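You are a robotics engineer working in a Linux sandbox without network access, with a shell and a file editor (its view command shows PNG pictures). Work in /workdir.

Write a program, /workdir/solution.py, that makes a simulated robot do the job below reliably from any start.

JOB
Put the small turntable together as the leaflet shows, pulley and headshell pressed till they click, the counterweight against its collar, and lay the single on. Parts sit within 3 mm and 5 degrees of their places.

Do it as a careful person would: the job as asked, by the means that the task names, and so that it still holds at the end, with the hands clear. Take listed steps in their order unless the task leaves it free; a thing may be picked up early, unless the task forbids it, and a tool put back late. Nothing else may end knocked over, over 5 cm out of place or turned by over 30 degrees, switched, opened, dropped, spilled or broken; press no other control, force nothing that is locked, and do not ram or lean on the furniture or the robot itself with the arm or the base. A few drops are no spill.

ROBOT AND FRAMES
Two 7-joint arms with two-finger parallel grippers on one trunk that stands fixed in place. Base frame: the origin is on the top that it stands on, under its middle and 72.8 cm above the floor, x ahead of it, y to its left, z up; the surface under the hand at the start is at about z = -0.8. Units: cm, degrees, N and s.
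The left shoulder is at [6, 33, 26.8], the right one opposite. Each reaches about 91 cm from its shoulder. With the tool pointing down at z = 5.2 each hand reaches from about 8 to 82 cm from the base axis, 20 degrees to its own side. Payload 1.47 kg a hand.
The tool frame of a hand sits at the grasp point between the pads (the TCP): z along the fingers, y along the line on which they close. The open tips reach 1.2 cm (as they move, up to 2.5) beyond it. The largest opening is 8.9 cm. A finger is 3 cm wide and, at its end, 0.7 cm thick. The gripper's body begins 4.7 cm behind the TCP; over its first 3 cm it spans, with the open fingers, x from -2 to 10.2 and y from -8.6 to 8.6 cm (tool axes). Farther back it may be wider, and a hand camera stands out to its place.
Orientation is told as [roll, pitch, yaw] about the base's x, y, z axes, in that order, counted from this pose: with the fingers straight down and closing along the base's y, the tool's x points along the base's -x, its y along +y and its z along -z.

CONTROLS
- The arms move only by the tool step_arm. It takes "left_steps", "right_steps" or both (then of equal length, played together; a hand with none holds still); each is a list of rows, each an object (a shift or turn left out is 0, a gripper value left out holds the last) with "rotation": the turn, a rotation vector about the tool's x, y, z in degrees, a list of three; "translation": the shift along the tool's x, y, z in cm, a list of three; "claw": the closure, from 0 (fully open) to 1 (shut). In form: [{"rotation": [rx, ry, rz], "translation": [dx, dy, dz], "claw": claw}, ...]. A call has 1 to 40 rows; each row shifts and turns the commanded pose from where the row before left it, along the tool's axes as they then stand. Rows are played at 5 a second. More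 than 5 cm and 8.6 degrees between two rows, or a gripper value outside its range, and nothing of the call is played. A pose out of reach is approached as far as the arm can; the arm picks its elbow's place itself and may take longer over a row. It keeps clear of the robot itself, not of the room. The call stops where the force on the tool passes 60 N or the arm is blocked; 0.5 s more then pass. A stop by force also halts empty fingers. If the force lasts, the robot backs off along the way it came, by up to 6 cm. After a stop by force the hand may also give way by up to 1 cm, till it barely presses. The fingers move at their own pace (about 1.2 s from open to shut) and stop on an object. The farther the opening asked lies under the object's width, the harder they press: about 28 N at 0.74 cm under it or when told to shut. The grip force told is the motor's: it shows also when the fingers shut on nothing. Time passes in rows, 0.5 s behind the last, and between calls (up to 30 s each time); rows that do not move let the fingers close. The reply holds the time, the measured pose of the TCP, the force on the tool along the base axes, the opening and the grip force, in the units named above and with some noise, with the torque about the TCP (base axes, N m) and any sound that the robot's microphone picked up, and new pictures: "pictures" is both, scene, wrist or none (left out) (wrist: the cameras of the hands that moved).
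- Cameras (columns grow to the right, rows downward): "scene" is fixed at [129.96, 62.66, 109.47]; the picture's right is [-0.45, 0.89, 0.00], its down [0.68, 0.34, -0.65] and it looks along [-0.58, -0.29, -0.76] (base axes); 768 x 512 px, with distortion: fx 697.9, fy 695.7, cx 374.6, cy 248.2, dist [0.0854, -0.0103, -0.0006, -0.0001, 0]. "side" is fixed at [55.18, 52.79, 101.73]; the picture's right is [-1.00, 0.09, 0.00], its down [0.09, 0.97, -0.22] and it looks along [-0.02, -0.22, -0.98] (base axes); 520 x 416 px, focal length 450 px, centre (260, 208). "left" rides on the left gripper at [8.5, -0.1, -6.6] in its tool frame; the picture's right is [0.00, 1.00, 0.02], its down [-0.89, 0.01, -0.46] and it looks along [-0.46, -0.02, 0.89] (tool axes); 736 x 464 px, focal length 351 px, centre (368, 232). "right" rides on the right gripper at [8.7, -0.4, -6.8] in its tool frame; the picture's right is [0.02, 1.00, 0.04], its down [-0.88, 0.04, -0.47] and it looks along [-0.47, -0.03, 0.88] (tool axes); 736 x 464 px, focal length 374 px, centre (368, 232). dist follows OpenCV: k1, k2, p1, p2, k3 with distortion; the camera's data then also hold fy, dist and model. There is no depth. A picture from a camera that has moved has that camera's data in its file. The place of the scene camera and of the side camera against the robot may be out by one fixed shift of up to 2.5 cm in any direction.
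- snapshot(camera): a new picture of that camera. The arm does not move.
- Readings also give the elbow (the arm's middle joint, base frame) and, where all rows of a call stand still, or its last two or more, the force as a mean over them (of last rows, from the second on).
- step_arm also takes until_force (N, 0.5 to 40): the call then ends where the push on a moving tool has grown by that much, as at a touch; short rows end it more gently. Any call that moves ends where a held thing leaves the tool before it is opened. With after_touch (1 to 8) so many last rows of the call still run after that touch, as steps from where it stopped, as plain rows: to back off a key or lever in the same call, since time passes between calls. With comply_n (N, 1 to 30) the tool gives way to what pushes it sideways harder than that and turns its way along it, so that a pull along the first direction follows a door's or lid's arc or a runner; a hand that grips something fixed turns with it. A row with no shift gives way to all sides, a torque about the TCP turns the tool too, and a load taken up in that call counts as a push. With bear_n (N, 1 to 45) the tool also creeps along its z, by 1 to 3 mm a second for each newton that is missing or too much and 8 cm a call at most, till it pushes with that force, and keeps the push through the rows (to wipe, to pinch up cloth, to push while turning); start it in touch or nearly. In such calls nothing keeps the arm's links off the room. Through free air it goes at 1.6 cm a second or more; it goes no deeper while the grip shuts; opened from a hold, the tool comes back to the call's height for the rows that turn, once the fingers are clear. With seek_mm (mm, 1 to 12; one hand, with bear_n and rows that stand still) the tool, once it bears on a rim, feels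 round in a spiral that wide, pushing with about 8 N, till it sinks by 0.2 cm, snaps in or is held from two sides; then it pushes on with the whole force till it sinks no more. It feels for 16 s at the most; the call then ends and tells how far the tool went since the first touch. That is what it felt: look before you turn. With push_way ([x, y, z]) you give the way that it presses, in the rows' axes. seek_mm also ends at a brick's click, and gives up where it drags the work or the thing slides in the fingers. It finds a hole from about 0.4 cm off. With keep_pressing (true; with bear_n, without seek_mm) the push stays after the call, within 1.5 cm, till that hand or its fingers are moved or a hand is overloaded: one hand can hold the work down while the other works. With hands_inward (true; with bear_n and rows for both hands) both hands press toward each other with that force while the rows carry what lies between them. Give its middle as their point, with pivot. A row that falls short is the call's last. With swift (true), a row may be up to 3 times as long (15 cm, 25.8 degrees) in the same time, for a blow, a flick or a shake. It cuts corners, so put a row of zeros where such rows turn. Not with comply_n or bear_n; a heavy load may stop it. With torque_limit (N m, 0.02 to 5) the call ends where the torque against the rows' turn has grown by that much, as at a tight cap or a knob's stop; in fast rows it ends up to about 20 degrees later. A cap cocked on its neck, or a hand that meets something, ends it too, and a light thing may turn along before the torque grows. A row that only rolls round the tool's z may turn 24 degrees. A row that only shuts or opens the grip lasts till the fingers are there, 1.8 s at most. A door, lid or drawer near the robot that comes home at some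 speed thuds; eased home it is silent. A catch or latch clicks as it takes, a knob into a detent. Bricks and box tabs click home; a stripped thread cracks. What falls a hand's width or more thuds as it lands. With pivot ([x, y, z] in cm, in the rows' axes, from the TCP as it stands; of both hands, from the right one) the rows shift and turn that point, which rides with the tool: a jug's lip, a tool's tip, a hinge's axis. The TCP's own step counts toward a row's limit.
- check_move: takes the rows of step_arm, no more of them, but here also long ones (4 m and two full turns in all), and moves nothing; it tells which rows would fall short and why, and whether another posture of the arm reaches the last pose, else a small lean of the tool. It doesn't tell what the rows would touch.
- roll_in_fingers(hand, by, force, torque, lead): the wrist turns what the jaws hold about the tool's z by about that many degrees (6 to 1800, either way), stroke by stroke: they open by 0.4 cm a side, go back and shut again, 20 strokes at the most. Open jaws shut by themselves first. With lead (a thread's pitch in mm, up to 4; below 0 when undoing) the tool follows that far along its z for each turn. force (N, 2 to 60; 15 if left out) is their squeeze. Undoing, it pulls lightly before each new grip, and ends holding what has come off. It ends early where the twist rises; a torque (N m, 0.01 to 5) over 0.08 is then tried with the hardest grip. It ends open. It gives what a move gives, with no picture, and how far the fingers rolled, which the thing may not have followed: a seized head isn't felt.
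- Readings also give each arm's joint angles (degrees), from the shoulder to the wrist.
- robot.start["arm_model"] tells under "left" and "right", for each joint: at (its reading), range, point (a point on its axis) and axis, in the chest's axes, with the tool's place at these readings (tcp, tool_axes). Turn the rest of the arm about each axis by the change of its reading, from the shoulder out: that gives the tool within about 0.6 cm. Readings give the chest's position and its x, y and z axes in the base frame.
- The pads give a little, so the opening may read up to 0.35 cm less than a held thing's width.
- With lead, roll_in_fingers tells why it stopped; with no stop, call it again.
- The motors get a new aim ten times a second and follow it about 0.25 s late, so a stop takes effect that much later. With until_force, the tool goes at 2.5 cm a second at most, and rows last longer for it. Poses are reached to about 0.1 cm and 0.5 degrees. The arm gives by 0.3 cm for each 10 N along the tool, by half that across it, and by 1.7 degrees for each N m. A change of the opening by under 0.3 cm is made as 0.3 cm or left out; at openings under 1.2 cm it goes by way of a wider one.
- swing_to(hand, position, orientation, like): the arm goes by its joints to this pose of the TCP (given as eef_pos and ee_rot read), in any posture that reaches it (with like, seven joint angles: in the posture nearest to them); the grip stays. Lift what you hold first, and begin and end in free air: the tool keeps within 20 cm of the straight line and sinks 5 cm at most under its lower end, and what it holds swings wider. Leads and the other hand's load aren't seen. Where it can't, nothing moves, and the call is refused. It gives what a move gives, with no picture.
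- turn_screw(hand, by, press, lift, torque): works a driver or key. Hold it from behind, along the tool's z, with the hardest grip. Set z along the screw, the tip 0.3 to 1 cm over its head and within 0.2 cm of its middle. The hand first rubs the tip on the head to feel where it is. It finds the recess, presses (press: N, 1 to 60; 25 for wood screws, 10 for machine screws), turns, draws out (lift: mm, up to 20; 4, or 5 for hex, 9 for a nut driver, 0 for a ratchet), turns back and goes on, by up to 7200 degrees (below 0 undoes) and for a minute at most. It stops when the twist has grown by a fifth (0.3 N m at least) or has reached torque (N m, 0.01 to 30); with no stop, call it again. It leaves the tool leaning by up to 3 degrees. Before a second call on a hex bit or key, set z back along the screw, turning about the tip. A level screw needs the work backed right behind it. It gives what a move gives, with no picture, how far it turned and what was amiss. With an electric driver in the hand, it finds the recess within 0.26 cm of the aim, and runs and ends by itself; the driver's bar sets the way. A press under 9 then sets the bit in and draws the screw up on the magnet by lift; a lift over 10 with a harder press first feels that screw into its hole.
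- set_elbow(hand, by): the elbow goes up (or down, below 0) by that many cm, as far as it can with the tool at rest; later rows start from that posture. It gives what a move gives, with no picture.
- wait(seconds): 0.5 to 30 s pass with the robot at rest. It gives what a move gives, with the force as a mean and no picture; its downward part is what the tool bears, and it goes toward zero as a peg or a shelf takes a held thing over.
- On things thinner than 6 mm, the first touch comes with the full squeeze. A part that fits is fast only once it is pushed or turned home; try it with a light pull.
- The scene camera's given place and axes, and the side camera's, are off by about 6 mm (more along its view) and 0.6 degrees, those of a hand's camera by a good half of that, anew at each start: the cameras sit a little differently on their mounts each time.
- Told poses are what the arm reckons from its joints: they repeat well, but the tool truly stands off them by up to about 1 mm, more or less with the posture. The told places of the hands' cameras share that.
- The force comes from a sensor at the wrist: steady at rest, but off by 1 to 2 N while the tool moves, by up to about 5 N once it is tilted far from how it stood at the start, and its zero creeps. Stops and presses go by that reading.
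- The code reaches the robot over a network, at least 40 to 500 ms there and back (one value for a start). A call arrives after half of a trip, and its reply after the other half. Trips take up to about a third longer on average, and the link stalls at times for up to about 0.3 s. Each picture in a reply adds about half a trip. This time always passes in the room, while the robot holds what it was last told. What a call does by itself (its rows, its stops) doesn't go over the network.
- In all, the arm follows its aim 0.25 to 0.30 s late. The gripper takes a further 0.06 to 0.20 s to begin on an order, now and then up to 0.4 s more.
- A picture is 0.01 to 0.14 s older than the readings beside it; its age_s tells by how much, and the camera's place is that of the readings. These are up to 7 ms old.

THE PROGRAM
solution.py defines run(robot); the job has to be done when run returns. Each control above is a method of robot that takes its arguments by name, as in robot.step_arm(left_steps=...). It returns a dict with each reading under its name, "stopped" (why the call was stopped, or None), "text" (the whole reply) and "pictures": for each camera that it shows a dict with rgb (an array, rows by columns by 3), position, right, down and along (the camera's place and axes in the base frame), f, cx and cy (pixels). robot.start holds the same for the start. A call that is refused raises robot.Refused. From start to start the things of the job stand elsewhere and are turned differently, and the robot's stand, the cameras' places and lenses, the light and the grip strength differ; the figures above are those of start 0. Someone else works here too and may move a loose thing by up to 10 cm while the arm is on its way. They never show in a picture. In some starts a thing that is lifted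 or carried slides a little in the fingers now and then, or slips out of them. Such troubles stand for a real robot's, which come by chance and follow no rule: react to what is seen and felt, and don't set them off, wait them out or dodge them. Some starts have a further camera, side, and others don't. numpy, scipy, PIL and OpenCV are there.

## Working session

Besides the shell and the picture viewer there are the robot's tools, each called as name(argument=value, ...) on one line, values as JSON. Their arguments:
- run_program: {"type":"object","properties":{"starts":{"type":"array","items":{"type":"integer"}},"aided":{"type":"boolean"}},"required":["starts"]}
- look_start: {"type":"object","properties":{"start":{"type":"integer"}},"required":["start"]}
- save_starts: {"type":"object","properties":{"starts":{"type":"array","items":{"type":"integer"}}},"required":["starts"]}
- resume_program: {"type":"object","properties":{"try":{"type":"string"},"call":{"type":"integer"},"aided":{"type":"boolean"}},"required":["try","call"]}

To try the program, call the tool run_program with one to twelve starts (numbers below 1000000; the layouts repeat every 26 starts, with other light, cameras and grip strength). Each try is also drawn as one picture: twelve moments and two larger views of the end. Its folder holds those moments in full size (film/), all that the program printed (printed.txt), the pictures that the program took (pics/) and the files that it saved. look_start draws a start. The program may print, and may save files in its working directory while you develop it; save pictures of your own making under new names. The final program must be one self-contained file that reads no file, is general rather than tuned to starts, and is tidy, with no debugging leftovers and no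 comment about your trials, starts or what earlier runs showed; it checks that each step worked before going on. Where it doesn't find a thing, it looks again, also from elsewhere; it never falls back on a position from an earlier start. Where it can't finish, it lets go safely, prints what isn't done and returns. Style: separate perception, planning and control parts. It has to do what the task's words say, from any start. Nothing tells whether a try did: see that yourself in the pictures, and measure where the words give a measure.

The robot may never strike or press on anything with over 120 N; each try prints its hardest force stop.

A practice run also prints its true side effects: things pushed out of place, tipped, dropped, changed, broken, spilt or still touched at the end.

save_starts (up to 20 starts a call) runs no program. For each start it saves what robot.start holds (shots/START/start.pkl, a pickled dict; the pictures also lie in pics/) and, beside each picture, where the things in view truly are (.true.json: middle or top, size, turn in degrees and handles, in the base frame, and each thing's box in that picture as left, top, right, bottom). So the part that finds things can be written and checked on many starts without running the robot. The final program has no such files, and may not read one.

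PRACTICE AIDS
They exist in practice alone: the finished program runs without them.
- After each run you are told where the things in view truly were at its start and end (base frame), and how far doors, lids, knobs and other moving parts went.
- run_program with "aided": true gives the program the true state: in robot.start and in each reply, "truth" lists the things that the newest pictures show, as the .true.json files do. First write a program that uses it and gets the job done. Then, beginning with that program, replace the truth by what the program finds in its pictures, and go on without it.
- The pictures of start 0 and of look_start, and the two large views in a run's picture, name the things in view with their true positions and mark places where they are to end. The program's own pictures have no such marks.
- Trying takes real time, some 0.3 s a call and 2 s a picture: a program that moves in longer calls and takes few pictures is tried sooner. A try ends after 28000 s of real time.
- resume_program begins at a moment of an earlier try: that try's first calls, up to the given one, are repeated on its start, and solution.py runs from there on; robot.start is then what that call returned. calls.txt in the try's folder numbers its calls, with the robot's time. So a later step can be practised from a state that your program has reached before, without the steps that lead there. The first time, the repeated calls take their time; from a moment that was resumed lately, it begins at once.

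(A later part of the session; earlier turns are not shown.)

```bash
cd /workdir && cat src/20_vision.py
```

```text
# ======================================================================================
# Perception: pictures, and fitting the models' edges to them
# ======================================================================================


class Mount:
    """The small error of a camera's told place, as a pose in the camera's own axes."""

    def __init__(self):
        self.correction = np.eye(4)


class View:
    """One picture with its camera, and the fingers that stand in it."""

    def __init__(self, picture, mount, fingers=()):
        self.rgb = np.ascontiguousarray(picture["rgb"][..., :3], np.uint8)
        self.smooth = cv2.GaussianBlur(self.rgb.astype(np.float32), (0, 0), 0.7)
        axes = np.column_stack([picture[key] for key in ("right", "down", "along")])
        self.told = pose(Rotation.from_matrix(axes).as_matrix(), picture["position"])
        self.focal = np.array([picture["f"], picture.get("fy", picture["f"])])
        self.centre = np.array([picture["cx"], picture["cy"]]) - 0.5
        self.distortion = picture.get("dist")
        self.size = np.array(self.rgb.shape[1::-1])
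        self.mount, self.fingers = mount, list(fingers)
        self.maps = {}

    @property
    def frame(self):
        return self.told @ self.mount.correction

    @property
    def eye(self):
        return self.frame[:3, 3]

    def project(self, points):
        local = carry(inverse(self.frame), points)
        flat = np.clip(local[..., :2] / np.maximum(local[..., 2:], 1e-3), -3, 3)
        if self.distortion is not None:
            k1, k2, p1, p2, k3 = self.distortion
            x, y = flat[..., :1], flat[..., 1:]
            r2 = np.minimum(x * x + y * y, 1.5)
            flat = flat * (1 + r2 * (k1 + r2 * (k2 + r2 * k3)) + 2 * (p1 * y + p2 * x))
            flat = flat + r2 * np.array([p2, p1])
        return flat * self.focal + self.centre

    def shows(self, pixels, border=3):
        return np.all((pixels >= border) & (pixels <= self.size - 1 - border), axis=-1)

    def scale(self, point):
        """Pixels per cm at a point."""
        return self.focal[0] / np.linalg.norm(point - self.eye)


def sample(image, pixels):
    """The image's values at a two-dimensional array of pixel positions."""
    return cv2.remap(image, pixels.astype(np.float32), None, cv2.INTER_LINEAR,
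                     borderMode=cv2.BORDER_REPLICATE)


def cast(eye, rays, bodies):
    """For unit rays from the eye: the distance to the first solid met, and its paint."""
    depth, paint = np.full(len(rays), np.inf), np.full(len(rays), "", "U8")
    axis = unit(rays.sum(0))
    spread = np.arccos(np.clip((rays @ axis).min(initial=1), -1, 1))
    for body in bodies:
        for solid in body.solids:
            frame = body.frame @ solid.frame
            offset = frame[:3, 3] - eye
            away = np.sqrt(offset @ offset)
            if away > solid.reach:
                if offset @ axis < away * np.cos(min(spread + np.arcsin(solid.reach / away), 3)):
                    continue
            hit = solid.entry(-offset @ frame[:3, :3], rays @ frame[:3, :3])
            nearer = hit < depth
            depth[nearer], paint[nearer] = hit[nearer], solid.paint
    return depth, paint


def visible_edges(body, eye, others=()):
    """The body's edge points that can show from the eye, with normals and weights."""
    pieces = []
    for solid in body.solids:
        if solid.traced:
            frame = body.frame @ solid.frame
            points, normals, weights = solid.outline(carry(inverse(frame), eye))
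            pieces.append((carry(frame, points), normals @ frame[:3, :3].T, weights,
                           np.full(len(points), solid.paint, "U8"),
                           np.full((len(points), 1), 0.02 + 0.45 * solid.bevel)))
    points, normals, weights, paints, nudges = map(np.concatenate, zip(*pieces))
    away = np.linalg.norm(points - eye, axis=1)
    rays = unit(points + nudges * normals - eye)
    depth, behind = cast(eye, rays, [body, *others])
    keep = (depth > away - 0.12) & ~((paints == "black") & (behind == "black"))
    for side in (-0.12, 0.12) if others else ():
        keep &= cast(eye, unit(points + side * normals - eye), others)[0] > away - 0.5
    return points[keep], normals[keep], weights[keep]


@dataclass
class EdgeMatch:
    """Model edge points of one view and how far off (px) the picture's edges lie."""

    points: np.ndarray
    slopes: np.ndarray
    weights: np.ndarray
    offsets: np.ndarray
    clarity: np.ndarray


def match_edges(view, edges, reach):
    """Looks along each edge point's normal, within reach (px), for the picture's edge."""
    points, normals, weights = edges
    inside = view.shows(view.project(points))
    points, normals, weights = points[inside], normals[inside], weights[inside]
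    if len(points) < 4:
        return None
    pixels = view.project(points)
    jacobian = np.stack([view.project(points + 0.01 * axis) - pixels for axis in (X, Y, Z)], 2)
    along = unit(np.einsum("nij,nj->ni", jacobian, np.cross(normals, points - view.eye)))
    across = along[:, ::-1] * (1, -1)
    steps = np.arange(-reach - 1.5, reach + 1.51, 0.5)
    line = pixels[:, None] + steps[:, None] * across[:, None]
    left, middle, right = (sample(view.smooth, line + s * along[:, None]) for s in (-1, 0, 1))
    profile = (left + middle + right) / 3
    strength = np.linalg.norm(profile[:, 2:] - profile[:, :-2], axis=2)
    sideways = np.linalg.norm(right - left, axis=2)[:, 2:-2] / 2
    before, here, after = strength[:, :-2], strength[:, 1:-1], strength[:, 2:]
    clear = np.maximum(here - 1.5 * sideways - 2.0, 0)
    clear = clear / (clear + 6) * ((here >= before) & (here > after))
    rows = np.arange(len(points))
    best = rows, np.argmax(clear * np.exp(-0.7 * (steps[2:-2] / reach) ** 2), axis=1)
    bend = np.minimum(before[best] - 2 * here[best] + after[best], -1e-6)
    offsets = steps[2:-2][best[1]] + np.clip(0.25 * (before[best] - after[best]) / bend, -0.3, 0.3)
    slopes = np.einsum("ni,nij->nj", across, jacobian) / 0.01
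    return EdgeMatch(points, slopes, weights, offsets, clear[best])


def twist_rows(match, frame):
    """How the edge offsets answer to a shift (cm) and turn (degrees) in a frame's axes."""
    moments = np.radians(np.cross(match.points - frame[:3, 3], match.slopes))
    return np.c_[match.slopes @ frame[:3, :3], moments @ frame[:3, :3]]


def twisted(twist):
    return pose(rotation_of(twist[3:]), twist[:3])


def robust_step(rows, offsets, weights, freedom, so_far, tolerance):
    """The least-squares step that discounts outliers; freedom is each unknown's spread."""
    stiffness = 1 / np.maximum(freedom, 1e-4) ** 2
    step = np.zeros(rows.shape[1])
    for width in (3, 2, 1, 1):
        trust = weights / (1 + ((offsets - rows @ step) / (width * tolerance)) ** 2) ** 2
        weighted = rows.T * (trust / (4 * tolerance ** 2))
        step = np.linalg.solve(weighted @ rows + np.diag(stiffness),
                               weighted @ offsets - stiffness * so_far)
    return step


FREE = (1, 1, 1, 15, 15, 15)
LEVEL = (1, 1, 1, 0, 0, 15)
SLIDING = (1, 1, 0, 0, 0, 15)


def fit(body, views, freedom, others=(), reaches=(5, 3, 2, 1.5), axes=None):
    """Moves the body till its edges lie on the pictures'.

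    Freedom tells how far it may shift and turn along the given axes (the base's by default).
    """
    frame = shift(body.middle) if axes is None else axes
    start, twist = inverse(frame) @ body.frame, np.zeros(6)
    for reach in reaches:
        matches = [match_edges(view, visible_edges(body, view.eye, [*others, *view.fingers]), reach)
                   for view in views]
        matches = [match for match in matches if match]
        if not matches:
            break
        moved = frame @ shift(twist[:3])
        twist += robust_step(np.concatenate([twist_rows(m, moved) for m in matches]),
                             np.concatenate([m.offsets for m in matches]),
                             np.concatenate([m.weights * m.clarity for m in matches]),
                             np.array(freedom, float), twist, reach / 3)
        body = body.at(frame @ twisted(twist) @ start)
    return body


def edge_support(body, views, others=(), tolerance=1.0):
    """The share of the body's visible edges that the pictures confirm."""
    found = total = 0.0
    for view in views:
        match = match_edges(view, visible_edges(body, view.eye, [*others, *view.fingers]), 2)
        if match:
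            close = np.exp(-0.5 * (match.offsets / tolerance) ** 2)
            found += match.weights @ (np.minimum(match.clarity / 0.4, 1) * close)
            total += match.weights.sum()
    return found / (total + 3)


def calibrate_by_texture(views):
    """Corrects the views' shared mount so that the rays to matched spots meet."""
    sift, matcher = cv2.SIFT_create(1500, contrastThreshold=0.02), cv2.BFMatcher()
    spots = [sift.detectAndCompute(cv2.cvtColor(v.rgb, cv2.COLOR_RGB2GRAY), None) for v in views]
    pairs = np.array([(i, j, *spots[i][0][best.queryIdx].pt, *spots[j][0][best.trainIdx].pt)
                      for i, j in combinations(range(len(views)), 2)
                      if min(len(spots[i][0]), len(spots[j][0])) > 1
                      for best, second in matcher.knnMatch(spots[i][1], spots[j][1], k=2)
                      if best.distance < 0.7 * second.distance]).reshape(-1, 6)
    told = np.array([view.told for view in views])

    def misses(twist, pairs):
        frames, ends = told @ twisted(twist), []
        for index, pixels in ((pairs[:, 0], pairs[:, 2:4]), (pairs[:, 1], pairs[:, 4:])):
            frame = frames[index.astype(int)]
            local = np.c_[(pixels - 0.25 - views[0].centre) / views[0].focal, np.ones(len(pairs))]
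            ends.append((frame[:, :3, 3], np.einsum("nij,nj->ni", frame[:, :3, :3], unit(local))))
        (eye_a, a), (eye_b, b) = ends
        base = eye_b - eye_a
        lever = np.sqrt((np.cross(a, base) ** 2 + np.cross(b, base) ** 2).sum(1) + 1e-9)
        return np.r_[views[0].focal[0] * (np.cross(a, b) * base).sum(1) / lever, twist]

    moved = np.linalg.norm(pairs[:, 2:4] - pairs[:, 4:], axis=1) > 3
    pairs = pairs[moved & (np.abs(misses(np.zeros(6), pairs)[:-6]) < 15)]
    twist = np.zeros(6)
    for loss, width in (("soft_l1", 1.0), ("cauchy", 0.5)):
        twist = least_squares(misses, twist, args=(pairs,), loss=loss, f_scale=width).x
    views[0].mount.correction = twisted(twist)


def calibrate_by_edges(views, bodies, freedom, reaches=(3, 2, 1.5, 1.5), others=()):
    """Fits the views' shared mount and the bodies together; returns the moved bodies."""
    mount, bodies = views[0].mount, list(bodies)
    spreads = np.r_[np.ones(6), np.tile(freedom, len(bodies))]
    total = np.zeros(len(spreads))
    for reach in reaches:
        rows, offsets, weights = [], [], []
        for view, (index, body) in product(views, enumerate(bodies, 1)):
            around = [b for b in bodies if b is not body] + [*others, *view.fingers]
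            match = match_edges(view, visible_edges(body, view.eye, around), reach)
            if match:
                block = np.zeros((len(match.points), len(spreads)))
                block[:, :6] = -twist_rows(match, view.frame)
                block[:, 6 * index:6 * index + 6] = twist_rows(match, shift(body.middle))
                rows.append(block)
                offsets.append(match.offsets)
                weights.append(match.weights * match.clarity)
        if not rows:
            break
        step = robust_step(*map(np.concatenate, (rows, offsets, weights)), spreads, total, reach / 3)
        total += step
        mount.correction = mount.correction @ twisted(step[:6])
        bodies = [b.at(shift(b.middle) @ twisted(twist) @ shift(-b.middle) @ b.frame)
                  for b, twist in zip(bodies, step[6:].reshape(-1, 6))]
    return bodies
```

```bash
cd /workdir && cat src/40_kinematics.py src/45_grasps.py src/60_arm.py
```

```text
# ======================================================================================
# Planning: postures, clearances, routes and grasps
# ======================================================================================


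def tool_pose(position, camera_side, lean=0.0):
    """The tool pointing down, its camera toward a heading and its wrist leaning that way."""
    return shift(position) @ turn(Z, camera_side) @ turn(Y, lean) @ turn(X, 180)


class Chain:
    """One arm's kinematics. Postures keep the elbow up: the third joint stays at zero."""

    MOVING = [0, 1, 3, 4, 5, 6]

    def __init__(self, start, hand):
        arm = start["arm_model"][hand]
        chest = pose(np.transpose(start["chest axes"]), start["chest position"])
        self.readings, self.limits = np.array(arm["at"]), np.array(arm["range"])
        self.points = carry(chest, arm["point"])
        self.axes = unit(np.array(arm["axis"]) @ chest[:3, :3].T)
        self.tool = chest @ pose(np.transpose(arm["tool_axes"]), arm["tcp"])
        self.shoulder = self.points[0]

    def forward(self, joints):
        """The tool's pose, and each joint's point and axis."""
        rotation, offset, points, axes = np.eye(3), np.zeros(3), [], []
        for point, axis, angle in zip(self.points, self.axes, joints - self.readings):
            points.append(rotation @ point + offset)
            axes.append(rotation @ axis)
            rotation = rotation @ rotation_of(axis * angle)
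            offset = points[-1] - rotation @ point
        return pose(rotation, offset) @ self.tool, np.array(points), np.array(axes)

    def solve(self, goal, seed):
        """Joints that reach the goal, continued from the seed; None if there are none."""
        joints = np.array(seed, float)
        for _ in range(25):
            tool, points, axes = self.forward(joints)
            twist = cv2.Rodrigues(goal[:3, :3] @ tool[:3, :3].T)[0].ravel()
            error = np.concatenate([goal[:3, 3] - tool[:3, 3], 20 * twist])
            if error @ error < 0.002:
                return joints
            jacobian = np.hstack([np.cross(axes, tool[:3, 3] - points), 20 * axes])[self.MOVING]
            step = np.degrees(np.linalg.solve(jacobian @ jacobian.T + np.eye(6), jacobian @ error))
            joints[self.MOVING] += step * min(1, 35 / np.abs(step).max())
        return None

    def posture(self, goal):
        """The usual posture for a pose, with the wrist bent the usual way; None if out of reach."""
        azimuth = heading(goal[:3, 3] - 20 * goal[:3, 2] - self.shoulder) * self.axes[0, 2]
        for forearm in (0, 80, -80):
            seed = np.array([azimuth, 10, 0, 100, forearm, 70, 0])
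            tool, _, axes = self.forward(seed)
            side = aligning(goal[:3, 2], tool[:3, 2])[:3, :3] @ goal[:3, 0]
            seed[6] = heading(side @ tool[:3, :3]) * (axes[6] @ tool[:3, 2])
            joints = self.solve(goal, seed)
            if joints is not None and self.strain(wrapped(joints)) < np.inf:
                return wrapped(joints)
        return None

    def strain(self, joints):
        """Grows near joint limits and singular postures; infinite where they are too near."""
        room = np.minimum(joints - self.limits[:, 0], self.limits[:, 1] - joints)
        elbow, wrist = joints[3], joints[5]
        if room.min() < 2 or elbow < 30 or wrist < 8:
            return np.inf
        shortfalls = np.r_[1 - room / (20, 20, 20, 15, 50, 40, 35), 2 - elbow / 28, 1.3 - wrist / 27]
        return 2 * (np.maximum(shortfalls, 0) ** 2).sum()

    def trace(self, poses, joints):
        """The worst strain on the way through the poses, from the given joints on."""
        worst = 0.0
        for goal in poses:
            joints = self.solve(goal, joints)
            worst = np.inf if joints is None else max(worst, self.strain(joints))
            if worst == np.inf:
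                break
        return worst


@lru_cache(maxsize=None)
def skin(solids):
    """Points spread over the surface of solids."""
    patches = []
    for solid in solids:
        spacing = np.clip(solid.reach / 5, 0.4, 1.3)
        counts = np.ceil(2 * solid.half / spacing).astype(int) + 1
        grid = np.array(list(product(*(np.linspace(-1, 1, n) for n in counts))))
        grid = grid[np.abs(grid).max(1) == 1]
        if isinstance(solid, Rod):
            grid[:, :2] = unit(grid[:, :2]) * np.abs(grid[:, :2]).max(1, keepdims=True)
        patches.append(carry(solid.frame, grid * solid.half))
    return np.concatenate(patches)


def hand_skin(opening):
    return skin(hand_solids(round(opening, 1)))


class Obstacles:
    """The solids that the hand and its load have to keep off."""

    def __init__(self, bodies):
        placed = [(solid, body.frame @ solid.frame) for body in bodies for solid in body.solids
                  if not isinstance(solid, Spot)]
        self.solids = [(solid, inverse(frame)) for solid, frame in placed]
        self.centres = np.array([frame[:3, 3] for _, frame in placed])
        self.extents = np.array([np.abs(frame[:3, :3]) @ solid.half for solid, frame in placed])

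    def gaps(self, points, enough):
        """The distance from the points to each solid, cut off at enough."""
        low, high = points.min(0) - enough, points.max(0) + enough
        near = np.all((self.centres + self.extents > low) & (self.centres - self.extents < high), 1)
        gaps = np.full(len(self.solids), float(enough))
        for index in np.flatnonzero(near):
            solid, unframe = self.solids[index]
            gaps[index] = min(enough, solid.distance(carry(unframe, points)).min())
        return gaps

    def crowding(self, points, poses):
        """Grows as points that ride through the poses come near things; infinite if they touch."""
        gaps = np.min([self.gaps(carry(frame, points), 0.8) for frame in poses], axis=0)
        return np.inf if gaps.min() < 0.03 else 3 * ((1 - gaps / 0.8) ** 2).sum()


def spaced(corners, pace, spin):
    """Poses along the corners that speed up and slow down, at most pace and spin apart."""
    lengths = [max(np.divide(separation(a, b), (pace, spin))) + 1e-9
               for a, b in zip(corners, corners[1:])]
    marks = np.r_[0, np.cumsum(lengths)]
    speeds = np.array([1 / 3])
    while speeds.sum() < marks[-1]:
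        ramp = np.arange(1, len(speeds) + 2) / 3
        speeds = np.minimum(1, np.minimum(ramp, ramp[::-1]))
    places = np.interp(np.cumsum(speeds) / speeds.sum() * marks[-1], marks, range(len(corners)))
    legs = np.minimum(places.astype(int), len(corners) - 2)
    return [between(corners[leg], corners[leg + 1], at - leg) for leg, at in zip(legs, places)]


def sweeps(start, goal):
    """Ways from one pose to another: turning about the vertical the short way, then the long."""
    x, y, z, w = Rotation.from_matrix((goal @ inverse(start))[:3, :3]).as_quat()
    short = wrapped(2 * heading((w, z)))
    tilted = turn(Z, -short, goal[:3, 3]) @ goal
    for angle in (short, short - 360 * np.sign(short)):
        distance, tilt = separation(start, tilted)
        shares = np.linspace(0, 1, 2 + int(max(distance / 2.5, (abs(angle) + tilt) / 10)))
        for early in (0, 1, -1):
            poses = []
            for share in shares:
                lead = early * min(share, 1 - share)
                frame = turn(Z, (share + lead) * angle) @ between(start, tilted, share - lead)
                poses.append(pose(frame[:3, :3], between(start, goal, share)[:3, 3]))
            yield poses


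def plan_route(chain, joints, start, goal, riders, obstacles):
    """Corner poses of a way to the goal, raised till the riding points clear everything."""
    margin = 1.5
    needed = np.min([obstacles.gaps(carry(end, riders), margin) for end in (start, goal)], 0) - 0.1
    best, best_cost = None, np.inf
    for sweep in sweeps(start, goal):
        lowest = min(start[2, 3], goal[2, 3])
        for height in lowest + np.array([0, 2, 4, 7, 10, 14, 19, 25]):
            poses = [shift(max(height - frame[2, 3], 0) * Z) @ frame for frame in sweep]
            if all((obstacles.gaps(carry(f, riders), margin) >= needed).all() for f in poses):
                strain = chain.trace([*poses[1:], goal], joints)
                if strain + len(poses) / 10 < best_cost:
                    best, best_cost = [start, *poses, goal], strain + len(poses) / 10
                if strain < 1.5:
                    return best
    return best


@dataclass
class Grasp:
    """The tool's pose in a part's frame, the part's width there and how awkward it is."""

    tool: np.ndarray
    width: float
    cost: float = 0.0


def pinch(point, camera_side, lean, width, floor, aside=0.0):
    """A grasp round a point from above whose lowest finger corner comes down to floor."""
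    tilt = np.radians(lean)
    aside = aside or np.clip(lean / 30, -0.8, 0.8)
    depth = (point[2] - floor - 1.5 * abs(np.sin(tilt)) + aside * np.sin(tilt)) / np.cos(tilt)
    depth = min(depth, 2.0)
    tool = tool_pose(point, camera_side, lean) @ shift((-aside, 0, depth - tip_reach(width)))
    return Grasp(tool, width, (lean / 30) ** 2 + 4 * max(0.45 - depth, 0))


def round_grasps(width, height, floor, leans=(0, -12, -22, -32, 15)):
    """Grasps across an upright round part, from all sides."""
    return [pinch(height / 2 * Z, side, lean, width, floor)
            for side, lean in product(range(0, 360, 15), leans)]


def counterweight_grasps():
    """Grasps across its round side with the face that leads, -z, at the fingers' edge."""
    lying = turn(Y, 90)
    grasps = [pinch(ORIGIN, 0, 0, 2.4, floor, 0.45) for floor in (-0.53, -0.95)]
    return [Grasp(lying @ grasp.tool, grasp.width, cost) for grasp, cost in zip(grasps, (2, 0))]


def rim_grasp(radius, thickness, bite):
    """The fingers over and under a disc's rim, the tool level and pointing along the disc's x."""
    grip = np.array([bite - radius - tip_reach(thickness), 0, thickness / 2])
    return [Grasp(pose(np.column_stack([up * Y, up * Z, X]), grip), thickness) for up in (1, -1)]


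@dataclass
class Fitting:
    """How one part goes on: onto what, where there, which way (own axes) and how far."""

    name: str
    carrier: str
    seat: np.ndarray
    way: np.ndarray
    travel: float
    grasps: list
    round: bool = True
    clicks: bool = False
    by_rim: bool = False


FITTINGS = (
    Fitting("pulley", "plinth", shift(MOTOR), -Z, 1.0, round_grasps(1.4, 1.4, 0.25), clicks=True),
    Fitting("idler", "plinth", shift(IDLER_POST), -Z, 1.1, round_grasps(3.0, 1.0, 0.13)),
    Fitting("hub", "plinth", shift(BEARING), -Z, SHAFT_LENGTH,
            round_grasps(5.2, HUB_HEIGHT, -0.7, (0, -12, -22, -32, -45, 15, 30, 45))),
    Fitting("platter", "hub", shift(HUB_HEIGHT * Z), -Z, SPINDLE_TOP - HUB_HEIGHT,
            rim_grasp(7.5, PLATTER_HEIGHT, 2.3), by_rim=True),
    Fitting("tone arm", "plinth", shift(ARM_POST) @ turn(Z, -90), -Z, 1.9,
            [pinch(1.9 * Z, 0, lean, 2.2, 0.4) for lean in (0, -10, -20, -30, 15)], round=False),
    Fitting("counterweight", "tone arm", shift(TUBE + (COLLAR_FACE - 0.8) * X) @ turn(Y, -90), -Z,
            COLLAR_FACE - STUB_END, counterweight_grasps()),
    Fitting("headshell", "tone arm", shift(TUBE + TUBE_END * X), -X, PLUG_END - TUBE_END,
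            [pinch(np.array([1.2, 0, 0.2]), 180, 0, 1.6, -1.0)], round=False, clicks=True),
    Fitting("adaptor", "hub", shift((HUB_HEIGHT + PLATTER_HEIGHT) * Z), -Z, 1.1,
            round_grasps(3.7, 1.4, 0.2)),
    Fitting("single", "adaptor", pose(), -Z, 1.4, rim_grasp(8.75, 0.18, 1.1), by_rim=True),
)


# ======================================================================================
# Control: the arms
# ======================================================================================


class Setback(Exception):
    """A step did not go as planned."""


class Arm:
    """One arm with its gripper and camera. It keeps track of the pose last commanded."""

    POINTING_DOWN = np.diag([-1.0, 1.0, -1.0])
    ROWS_PER_CALL = 40

    def __init__(self, robot, hand):
        self.robot, self.hand = robot, hand
        self.chain, self.mount = Chain(robot.start, hand), Mount()
        self.clicks = 0
        self._read(robot.start)
        self.aim = self.tool

    def _read(self, reply):
        angles = Rotation.from_euler("xyz", reply[f"{self.hand}_ee_rot"], degrees=True)
        self.tool = pose(angles.as_matrix() @ self.POINTING_DOWN, reply[f"{self.hand}_eef_pos"])
        self.joints = np.array(reply[f"{self.hand}_joint angles"])
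        self.opening = float(np.clip(reply[f"{self.hand}_width"], 0, MAX_OPENING))
        self.force = np.array(reply.get(f"{self.hand}_mean force")
                              or reply[f"{self.hand}_contact_force"])
        self.stopped = reply["stopped"]
        self.clicks += "click" in reply["text"]

    def _play(self, rows, **options):
        self._read(self.robot.step_arm(**{f"{self.hand}_steps": rows}, **options))

    def follow(self, poses, **options):
        """Moves through the poses, one a row. Tells whether nothing stopped it."""
        for first in range(0, len(poses), self.ROWS_PER_CALL):
            rows = []
            for goal in poses[first:first + self.ROWS_PER_CALL]:
                step, self.aim = inverse(self.aim) @ goal, goal
                rows.append({"translation": step[:3, 3].tolist(),
                             "rotation": vector_of(step).tolist()})
            self._play(rows, **options)
            if self.stopped:
                self.aim = self.tool
                return False
        return True

    def move(self, *corners, pace=4.0, spin=8.0, **options):
        return self.follow(spaced([self.aim, *corners], pace, spin), **options)

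    def settle(self, goal, way=Z, tolerance=0.04):
        """Goes to the goal and corrects till the tool lies on the line through it along way."""
        self.move(goal, pace=1.5)
        for _ in range(4):
            miss = np.cross(self.tool[:3, 3] - goal[:3, 3], way)
            if np.linalg.norm(miss) < tolerance:
                break
            self.aim = between(self.aim, self.tool, 0.7)
            self.move(goal)

    def swing(self, goal, joints):
        """Goes to the goal by the joints, into the given posture."""
        angles = Rotation.from_matrix(goal[:3, :3] @ self.POINTING_DOWN).as_euler("xyz", True)
        self._read(self.robot.swing_to(hand=self.hand, position=goal[:3, 3].tolist(),
                                       orientation=angles.tolist(), like=joints.tolist()))
        self.aim = self.tool if self.stopped else goal

    def open_to(self, opening):
        self._play([{"claw": float(np.clip(1 - opening / MAX_OPENING, 0, 1))}])

    def rest(self, rows=3):
        self.follow([self.aim] * rows)

    def hand_body(self):
        return Body("hand", hand_solids(round(self.opening, 1)), self.tool)

    def look(self):
        picture = self.robot.snapshot(camera=self.hand)["pictures"][self.hand]
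        fingers = Body("fingers", self.hand_body().solids[:6], self.tool)
        return View(picture, self.mount, [fingers])
```

```bash
cd /workdir && cat dev/dbg.py dev/e3.py dev/viz.py dev/rect.py mont.py tbl.py
```

```text
# ---- dev helpers
import pickle, time
np.set_printoptions(precision=2,suppress=True,linewidth=200)
NAMES={'turntable plinth':'plinth','idler wheel':'idler','platter hub':'hub','teal platter':'platter','tone arm':'tone arm','counterweight':'counterweight','centre adaptor':'adaptor','vinyl single':'single','motor pulley':'pulley','headshell':'headshell','red work board':'board'}
def from_truth(things):
    B={}
    for t in things:
        n=NAMES.get(t['name'])
        if not n: continue
        c=np.array(t['centre']);y=t['yaw']
        B[n]=model(n,shift(c)@{'plinth':turn(Z,y)@shift(-4.9*Z),'idler':shift(-.5*Z),'hub':shift(-1.1*Z),'platter':shift(-.5*Z),'tone arm':turn(Z,y-90)@shift((-4,0,-1.5)),'counterweight':turn(Z,y)@turn(X,90),
          'adaptor':shift(-.7*Z),'single':shift(-.09*Z),'pulley':shift(-.7*Z),'headshell':turn(Z,y-90)@shift((-2.1,-.7,.17)),'board':turn(Z,y+180)@shift(-2.37*Z)}[n])
    return B
class Spy:
    def __init__(s,r): s._r=r;s.start=r.start;s.Refused=r.Refused;s.n=0;s.truth={t['name']:t for t in r.start.get('truth',[])};s.last=None
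    def __getattr__(s,k):
        f=getattr(s._r,k)
        def g(**kw):
            s.n+=1;o=f(**kw);s.last=o
            for t in o.get('truth') or []: s.truth[t['name']]=t
            if 'left_eef_pos' in o:
                h='right' if 'right_steps' in kw or kw.get('hand')=='right' else 'left'
                ex=[l for l in o['text'].split('\n') if not l.startswith(('left_','right_','chest','clock','right joints allow','left joints allow','truth'))]
                opts={a:b for a,b in kw.items() if a not in('left_steps','right_steps','hand','position','orientation','like')}
                print(f"  #{s.n} {o['clock']} {h[0]} {k[:5]} {len(kw.get(h+'_steps',[]))} {opts or ''} p{o[h+'_eef_pos']} r{o[h+'_ee_rot']} F{o[h+'_contact_force']} M{o[h+'_moment']} w{o[h+'_width']} g{o[h+'_grip_force']} q{[round(x) for x in o[h+'_joint angles']]}".replace(', ',','),' | '.join(ex))
            return o
        return g
VIEWLOG=[]
_vi=View.__init__
def _vinit(s,picture,mount,fingers=()):
    _vi(s,picture,mount,fingers);s.index=len(VIEWLOG);VIEWLOG.append((picture,s))
View.__init__=_vinit
def dump_views(extra=None):
    pickle.dump(([(p,v.mount.correction,[(f.name,f.frame,round(2*abs(f.solids[0].frame[1,3])-.65,1),len(f.solids)) for f in v.fingers]) for p,v in VIEWLOG],extra),open('log.pkl','wb'))
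def run(robot):
    robot=Spy(robot)
    try: main(robot)
    finally: dump_views()
def main(robot):
    B=from_truth(robot.start['truth'])
    L=Arm(robot,'left');R=Arm(robot,'right')
    L.mount.correction=twisted(np.array([-.28,.39,.21,.14,-.15,-.11]))
    cam=inverse(L.tool)@View(robot.start['pictures']['left'],L.mount).frame
    R.move(shift(14*Z)@R.tool,pose(R.tool[:3,:3],[25,-35,42]))
    g=tool_pose([45,35,30],0);L.swing(g,L.chain.posture(g))
    room=Body('room',(Block((-70,-70,-5),(60,40,-.9),'wood'),Block((-40,-10,0),(30,0,30),'white',frame=shift((0,-17.5,-.9))@turn(X,24))),B['board'].frame)
    def oth(*n): return [b for k,b in B.items() if k not in n]
    def travel(goal,held=None):
        riders=hand_skin(L.opening)
        if held: riders=np.r_[riders,carry(held.frame,skin(held.solids))]
        t=time.time();r=plan_route(L.chain,L.joints,L.aim,goal,riders,Obstacles([room,*oth(held.name if held else '')]))
        if r is None: print('NO ROUTE');L.swing(goal,L.chain.posture(goal))
        else: L.move(*r[1:])
    def steep(tool,target,height):
        d=cam[:3,:3]@[0,-np.sin(np.radians(19)),np.cos(np.radians(19))];d=tool[:3,:3]@d
        e=(tool@cam)[:3,3]+height*Z;s=(target[2]-e[2])/d[2]
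        return shift(height*Z+target-(e+s*d))@tool
    def cost(tool,op,obs,back):
        q=L.chain.posture(tool)
        if q is None: return np.inf
        return L.chain.trace([tool,shift(5*Z)@tool],q)+obs.crowding(hand_skin(op),[shift(back*d)@tool for d in (0,1,2.5)])+(q[6]/200)**2+(angle_between(tool[:3,2],-Z)/60)**2
    def tr(n):
        t=[v for k,v in robot.truth.items() if NAMES.get(k)==n][0];print('TRUTH',n,t['centre'],t['yaw'],t['tilt'])
    for f in FITTINGS:
        if f.by_rim or f.name=='adaptor': continue
        n=f.name;print('=====',n)
        obs=Obstacles([room,*oth(n)]);t=time.time()
        alts=[pose()]
        if n=='counterweight':
            a=B[n].up;B[n]=B[n].at(shift(B[n].position)@turn(Z,heading(a))@turn(Y,-90));alts=[pose(),turn(X,180)]
        c,i,j=min((g.cost+cost(B[n].frame@a@g.tool,g.width+1.2,obs,Z),i,j) for i,g in enumerate(f.grasps) for j,a in enumerate(alts))
        g=f.grasps[i];B[n]=B[n].at(B[n].frame@alts[j]);print('pick cost',c,i,j,time.time()-t)
        L.open_to(max(g.width+1.2,4))
        travel(steep(B[n].frame@g.tool,B[n].middle,7));v1=L.look()
        travel(shift(3*Z)@B[n].frame@g.tool);L.open_to(g.width+1.2);v2=L.look()
        fr=(1,1,.3,2,2,0 if f.round and n!='counterweight' else 10)
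        B[n]=fit(B[n],[v1,v2],fr,oth(n));print('seen',B[n].position,B[n].up,edge_support(B[n],[v1,v2],oth(n)));tr(n)
        L.settle(B[n].frame@g.tool);L.open_to(0);L.rest()
        held=B[n].at(inverse(L.tool)@B[n].frame);print('held',held.position)
        L.move(shift(4*Z)@L.aim,pace=1)
        c,s=min((cost(B[f.carrier].frame@f.seat@turn(Z,s)@g.tool,g.width+1,obs,-(B[f.carrier].frame@f.seat)[:3,:3]@f.way),s) for s in (range(0,360,10) if f.round else [0]));print('place cost',c,s)
        def goal(d): return B[f.carrier].frame@f.seat@turn(Z,s)@shift(-d*f.way)@inverse(held.frame)
        way=(B[f.carrier].frame@f.seat)[:3,:3]@f.way
        tgt=(B[f.carrier].frame@f.seat)[:3,3]
        travel(steep(goal(0),tgt,7),held);v1=L.look();v1.fingers.append(held.at(L.tool@held.frame))
        travel(goal(f.travel+1),held);v2=L.look()
        h=held.at(L.tool@held.frame);h=fit(h,[v2],(.3,.1,.05,.5,3,0 if f.round else 3),oth(n),axes=pose(L.tool[:3,:3],h.middle));print('support',edge_support(h,[v2],oth(n)))
        held=h.at(inverse(L.tool)@h.frame);print('held',held.position,held.up);v2.fingers.append(h);print('inhand world',h.middle);tr(n)
        B[f.carrier]=fit(B[f.carrier],[v1,v2],(1,1,.3,.3,.3,3),oth(n,f.carrier));print('carrier',B[f.carrier].position,heading(B[f.carrier].frame[:3,0]))
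        L.settle(goal(f.travel+.3),way);L.rest()
        L.move(goal(-.3),pace=.1,until_force=5);L.rest()
        print('left to go',(goal(0)[:3,3]-L.tool[:3,3])@way)
        if f.clicks or n=='counterweight':
            for k in range(14):
                L.move(shift(.08*way)@L.aim);print('left to go',(goal(0)[:3,3]-L.tool[:3,3])@way)
                if -L.force@way>25: break
        L.look();tr(n);tr('plinth')
        L.open_to(g.width+1);L.move(shift(5*Z)@L.aim,pace=1.5);v=L.look();tr(n)
        B[n]=B[n].at(B[f.carrier].frame@f.seat);print('seat',B[n].middle,edge_support(B[n],[v],oth(n)))
from lib import *
from rect import tile,rect
import pickle
np.set_printoptions(precision=3,suppress=True,linewidth=200)
def overlay(view,bodies,others=(),centre=None,half=None,out=360,gamma=.8,label=None):
    E=[visible_edges(b,view.eye,[*[o for o in bodies if o is not b],*others,*view.fingers]) for b in bodies]
    P=np.concatenate([e[0] for e in E]);W=np.concatenate([e[2] for e in E]);uv=view.project(P)
    if centre is None:
        s=1.;o=np.zeros(2);size=tuple(int(v) for v in view.size)
    else:
        c=view.project(np.array(centre,float));h=half*view.scale(np.array(centre));s=out/2/h;o=c-h;size=(out,out)
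    im=cv2.warpAffine(np.ascontiguousarray(view.rgb[...,::-1]),np.array([[s,0,-s*o[0]],[0,s,-s*o[1]]]),size,flags=cv2.INTER_CUBIC)
    im=(255*(im/255.)**gamma).astype(np.uint8)
    for p,w in zip((uv-o)*s,W):
        if abs(p).max()<5000: cv2.circle(im,(int(p[0]*8),int(p[1]*8)),7,(0,255,0) if w>.5 else (255,128,0),-1,cv2.LINE_AA,3)
    if label: cv2.putText(im,str(label),(3,14),0,.45,(0,255,255),1)
    return im
def fit_dims(make,x0,items,names=None,reaches=(4,3,2,1.5,1.5),sig=.15):
    """items: list of [frame, views, freedom, others]; joint fit of dimensions and poses"""
    x=np.array(x0,float);n=len(x);sp=np.r_[np.ones(n)*sig,np.concatenate([it[2] for it in items])];tot=np.zeros(len(sp))
    for reach in reaches:
        S=make(*x);Sd=[make(*(x+1e-3*np.eye(n)[k])) for k in range(n)];R=[];O=[];W=[]
        for i,(fr,views,_,others) in enumerate(items):
            for si,s in enumerate(S):
                if not s.traced: continue
                b=Body('x',(s,),fr);rest=Body('r',tuple(t for t in S if t is not s),fr)
                for v in views:
                    e=visible_edges(b,v.eye,[*others,*v.fingers])
                    if len(e[0])==0: continue
                    d,pt=cast(v.eye,unit(e[0]+.02*e[1]-v.eye),[rest]);k=(d>np.linalg.norm(e[0]-v.eye,axis=1)-.12)&~((pt=='black')&(s.paint=='black'))
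                    m=match_edges(v,[a[k] for a in e],reach)
                    if not m: continue
                    B=np.zeros((len(m.points),len(sp)));B[:,n+6*i:n+6*i+6]=twist_rows(m,shift(fr[:3,3]))
                    loc=carry(inverse(fr@s.frame),m.points)/s.half
                    for k in range(n):
                        t=Sd[k][si];B[:,k]=((carry(fr@t.frame,loc*t.half)-m.points)*m.slopes).sum(1)/1e-3
                    R.append(B);O.append(m.offsets);W.append(m.weights*m.clarity)
        st=robust_step(*map(np.concatenate,(R,O,W)),sp,tot,reach/3);tot+=st;x+=st[:n]
        for i,it in enumerate(items): it[0]=shift(it[0][:3,3])@twisted(st[n+6*i:n+6*i+6])@shift(-it[0][:3,3])@it[0]
    print({k:round(float(v),3) for k,v in zip(make.__code__.co_varnames,x)},'med',np.median(np.abs(np.concatenate(O))[np.concatenate(W)>.2]).round(2))
    return x
import numpy as np,cv2,pickle
def proj(pic,P):
    d=P-pic['position'];z=d@pic['along']
    return np.stack([pic['cx']+pic['f']*(d@pic['right'])/z-0.5,pic['cy']+pic['f']*(d@pic['down'])/z-0.5],-1)
def rect(pic,o,u,v,ur,vr,sc=50,g=1.,gamma=1.):
    us=np.arange(ur[0],ur[1],1/sc);vs=np.arange(vr[1],vr[0],-1/sc)
    P=np.array(o)+us[None,:,None]*np.array(u)+vs[:,None,None]*np.array(v)
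    uv=(pic.project(P) if hasattr(pic,'project') else proj(pic,P)).astype(np.float32)
    rgb=pic.rgb if hasattr(pic,'project') else pic['rgb']
    im=cv2.remap(np.ascontiguousarray(rgb[...,::-1]),uv[...,0],uv[...,1],cv2.INTER_CUBIC)
    im=(255*(im/255.)**gamma).astype(np.uint8)
    ov=im.copy()
    for a in np.arange(np.ceil(ur[0]/g)*g,ur[1],g):
        x=int(round((a-ur[0])*sc));cv2.line(ov,(x,0),(x,len(vs)),(255,255,0),1);
    for a in np.arange(np.ceil(vr[0]/g)*g,vr[1],g):
        y=int(round((vr[1]-a)*sc));cv2.line(ov,(0,y),(len(us),y),(255,255,0),1)
    im=cv2.addWeighted(im,.7,ov,.3,0)
    for a in np.arange(np.ceil(ur[0]),ur[1],1): cv2.putText(im,'%d'%a,(int((a-ur[0])*sc)+2,12),0,.4,(0,255,0),1)
    for a in np.arange(np.ceil(vr[0]),vr[1],1): cv2.putText(im,'%d'%a,(1,int((vr[1]-a)*sc)-2),0,.4,(0,255,0),1)
    return im
def tile(ims,cols):
    h=max(i.shape[0] for i in ims);w=max(i.shape[1] for i in ims)
    ims=[cv2.copyMakeBorder(i,0,h-i.shape[0]+2,0,w-i.shape[1]+2,0) for i in ims]
    while len(ims)%cols: ims.append(np.zeros_like(ims[0]))
    return np.vstack([np.hstack(ims[i:i+cols]) for i in range(0,len(ims),cols)])
import sys,cv2,numpy as np
# mont.py out cols scale files...
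out,cols,sc=sys.argv[1],int(sys.argv[2]),float(sys.argv[3])
ims=[]
for f in sys.argv[4:]:
    crop=None
    if ':' in f:
        f,c=f.split(':');crop=list(map(int,c.split(',')))
    im=cv2.imread(f)
    if crop: im=im[crop[1]:crop[3],crop[0]:crop[2]]
    im=cv2.resize(im,None,fx=sc,fy=sc,interpolation=cv2.INTER_CUBIC if sc>1 else cv2.INTER_AREA)
    cv2.putText(im,'/'.join(f.split('/')[-3::2])[:-4],(3,14),0,0.45,(0,255,255),1)
    ims.append(im)
h=max(i.shape[0] for i in ims);w=max(i.shape[1] for i in ims)
ims=[cv2.copyMakeBorder(i,0,h-i.shape[0],0,w-i.shape[1],0) for i in ims]
while len(ims)%cols: ims.append(np.zeros_like(ims[0]))
cv2.imwrite(out,np.vstack([np.hstack(ims[i:i+cols]) for i in range(0,len(ims),cols)]))
import json,sys,glob,pickle
import numpy as np
S=sorted(int(p.split('/')[1]) for p in glob.glob('shots/*/start.pkl'))
T={}
for s in S:
    T[s]={}
    for f in glob.glob(f'shots/{s}/pics/*.true.json'):
        for t in json.load(open(f))['things']: T[s][t['name']]=t
for n in T[0]:
    print(n)
    for s in S:
        t=T[s].get(n)
        if not t: print('  ',s,None); continue
        b=T[s]['red work board']; a=np.radians(b['yaw']+180); d=np.array(t['centre'])-b['centre']
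        l=[d[0]*np.cos(a)+d[1]*np.sin(a),-d[0]*np.sin(a)+d[1]*np.cos(a)]
        print('  ',s,t['centre'],t['size'],t['yaw'],t['tilt'],t['foot_top_z'],'local',np.round(l,1))
for s in S:
    d=pickle.load(open(f'shots/{s}/start.pkl','rb'))
    print(s,list(d['pictures']),d['pictures']['scene']['position'],d['pictures']['scene']['f'],d['left_eef_pos'],d['right_eef_pos'], [n for n in T[s] if n not in T[0]])
```

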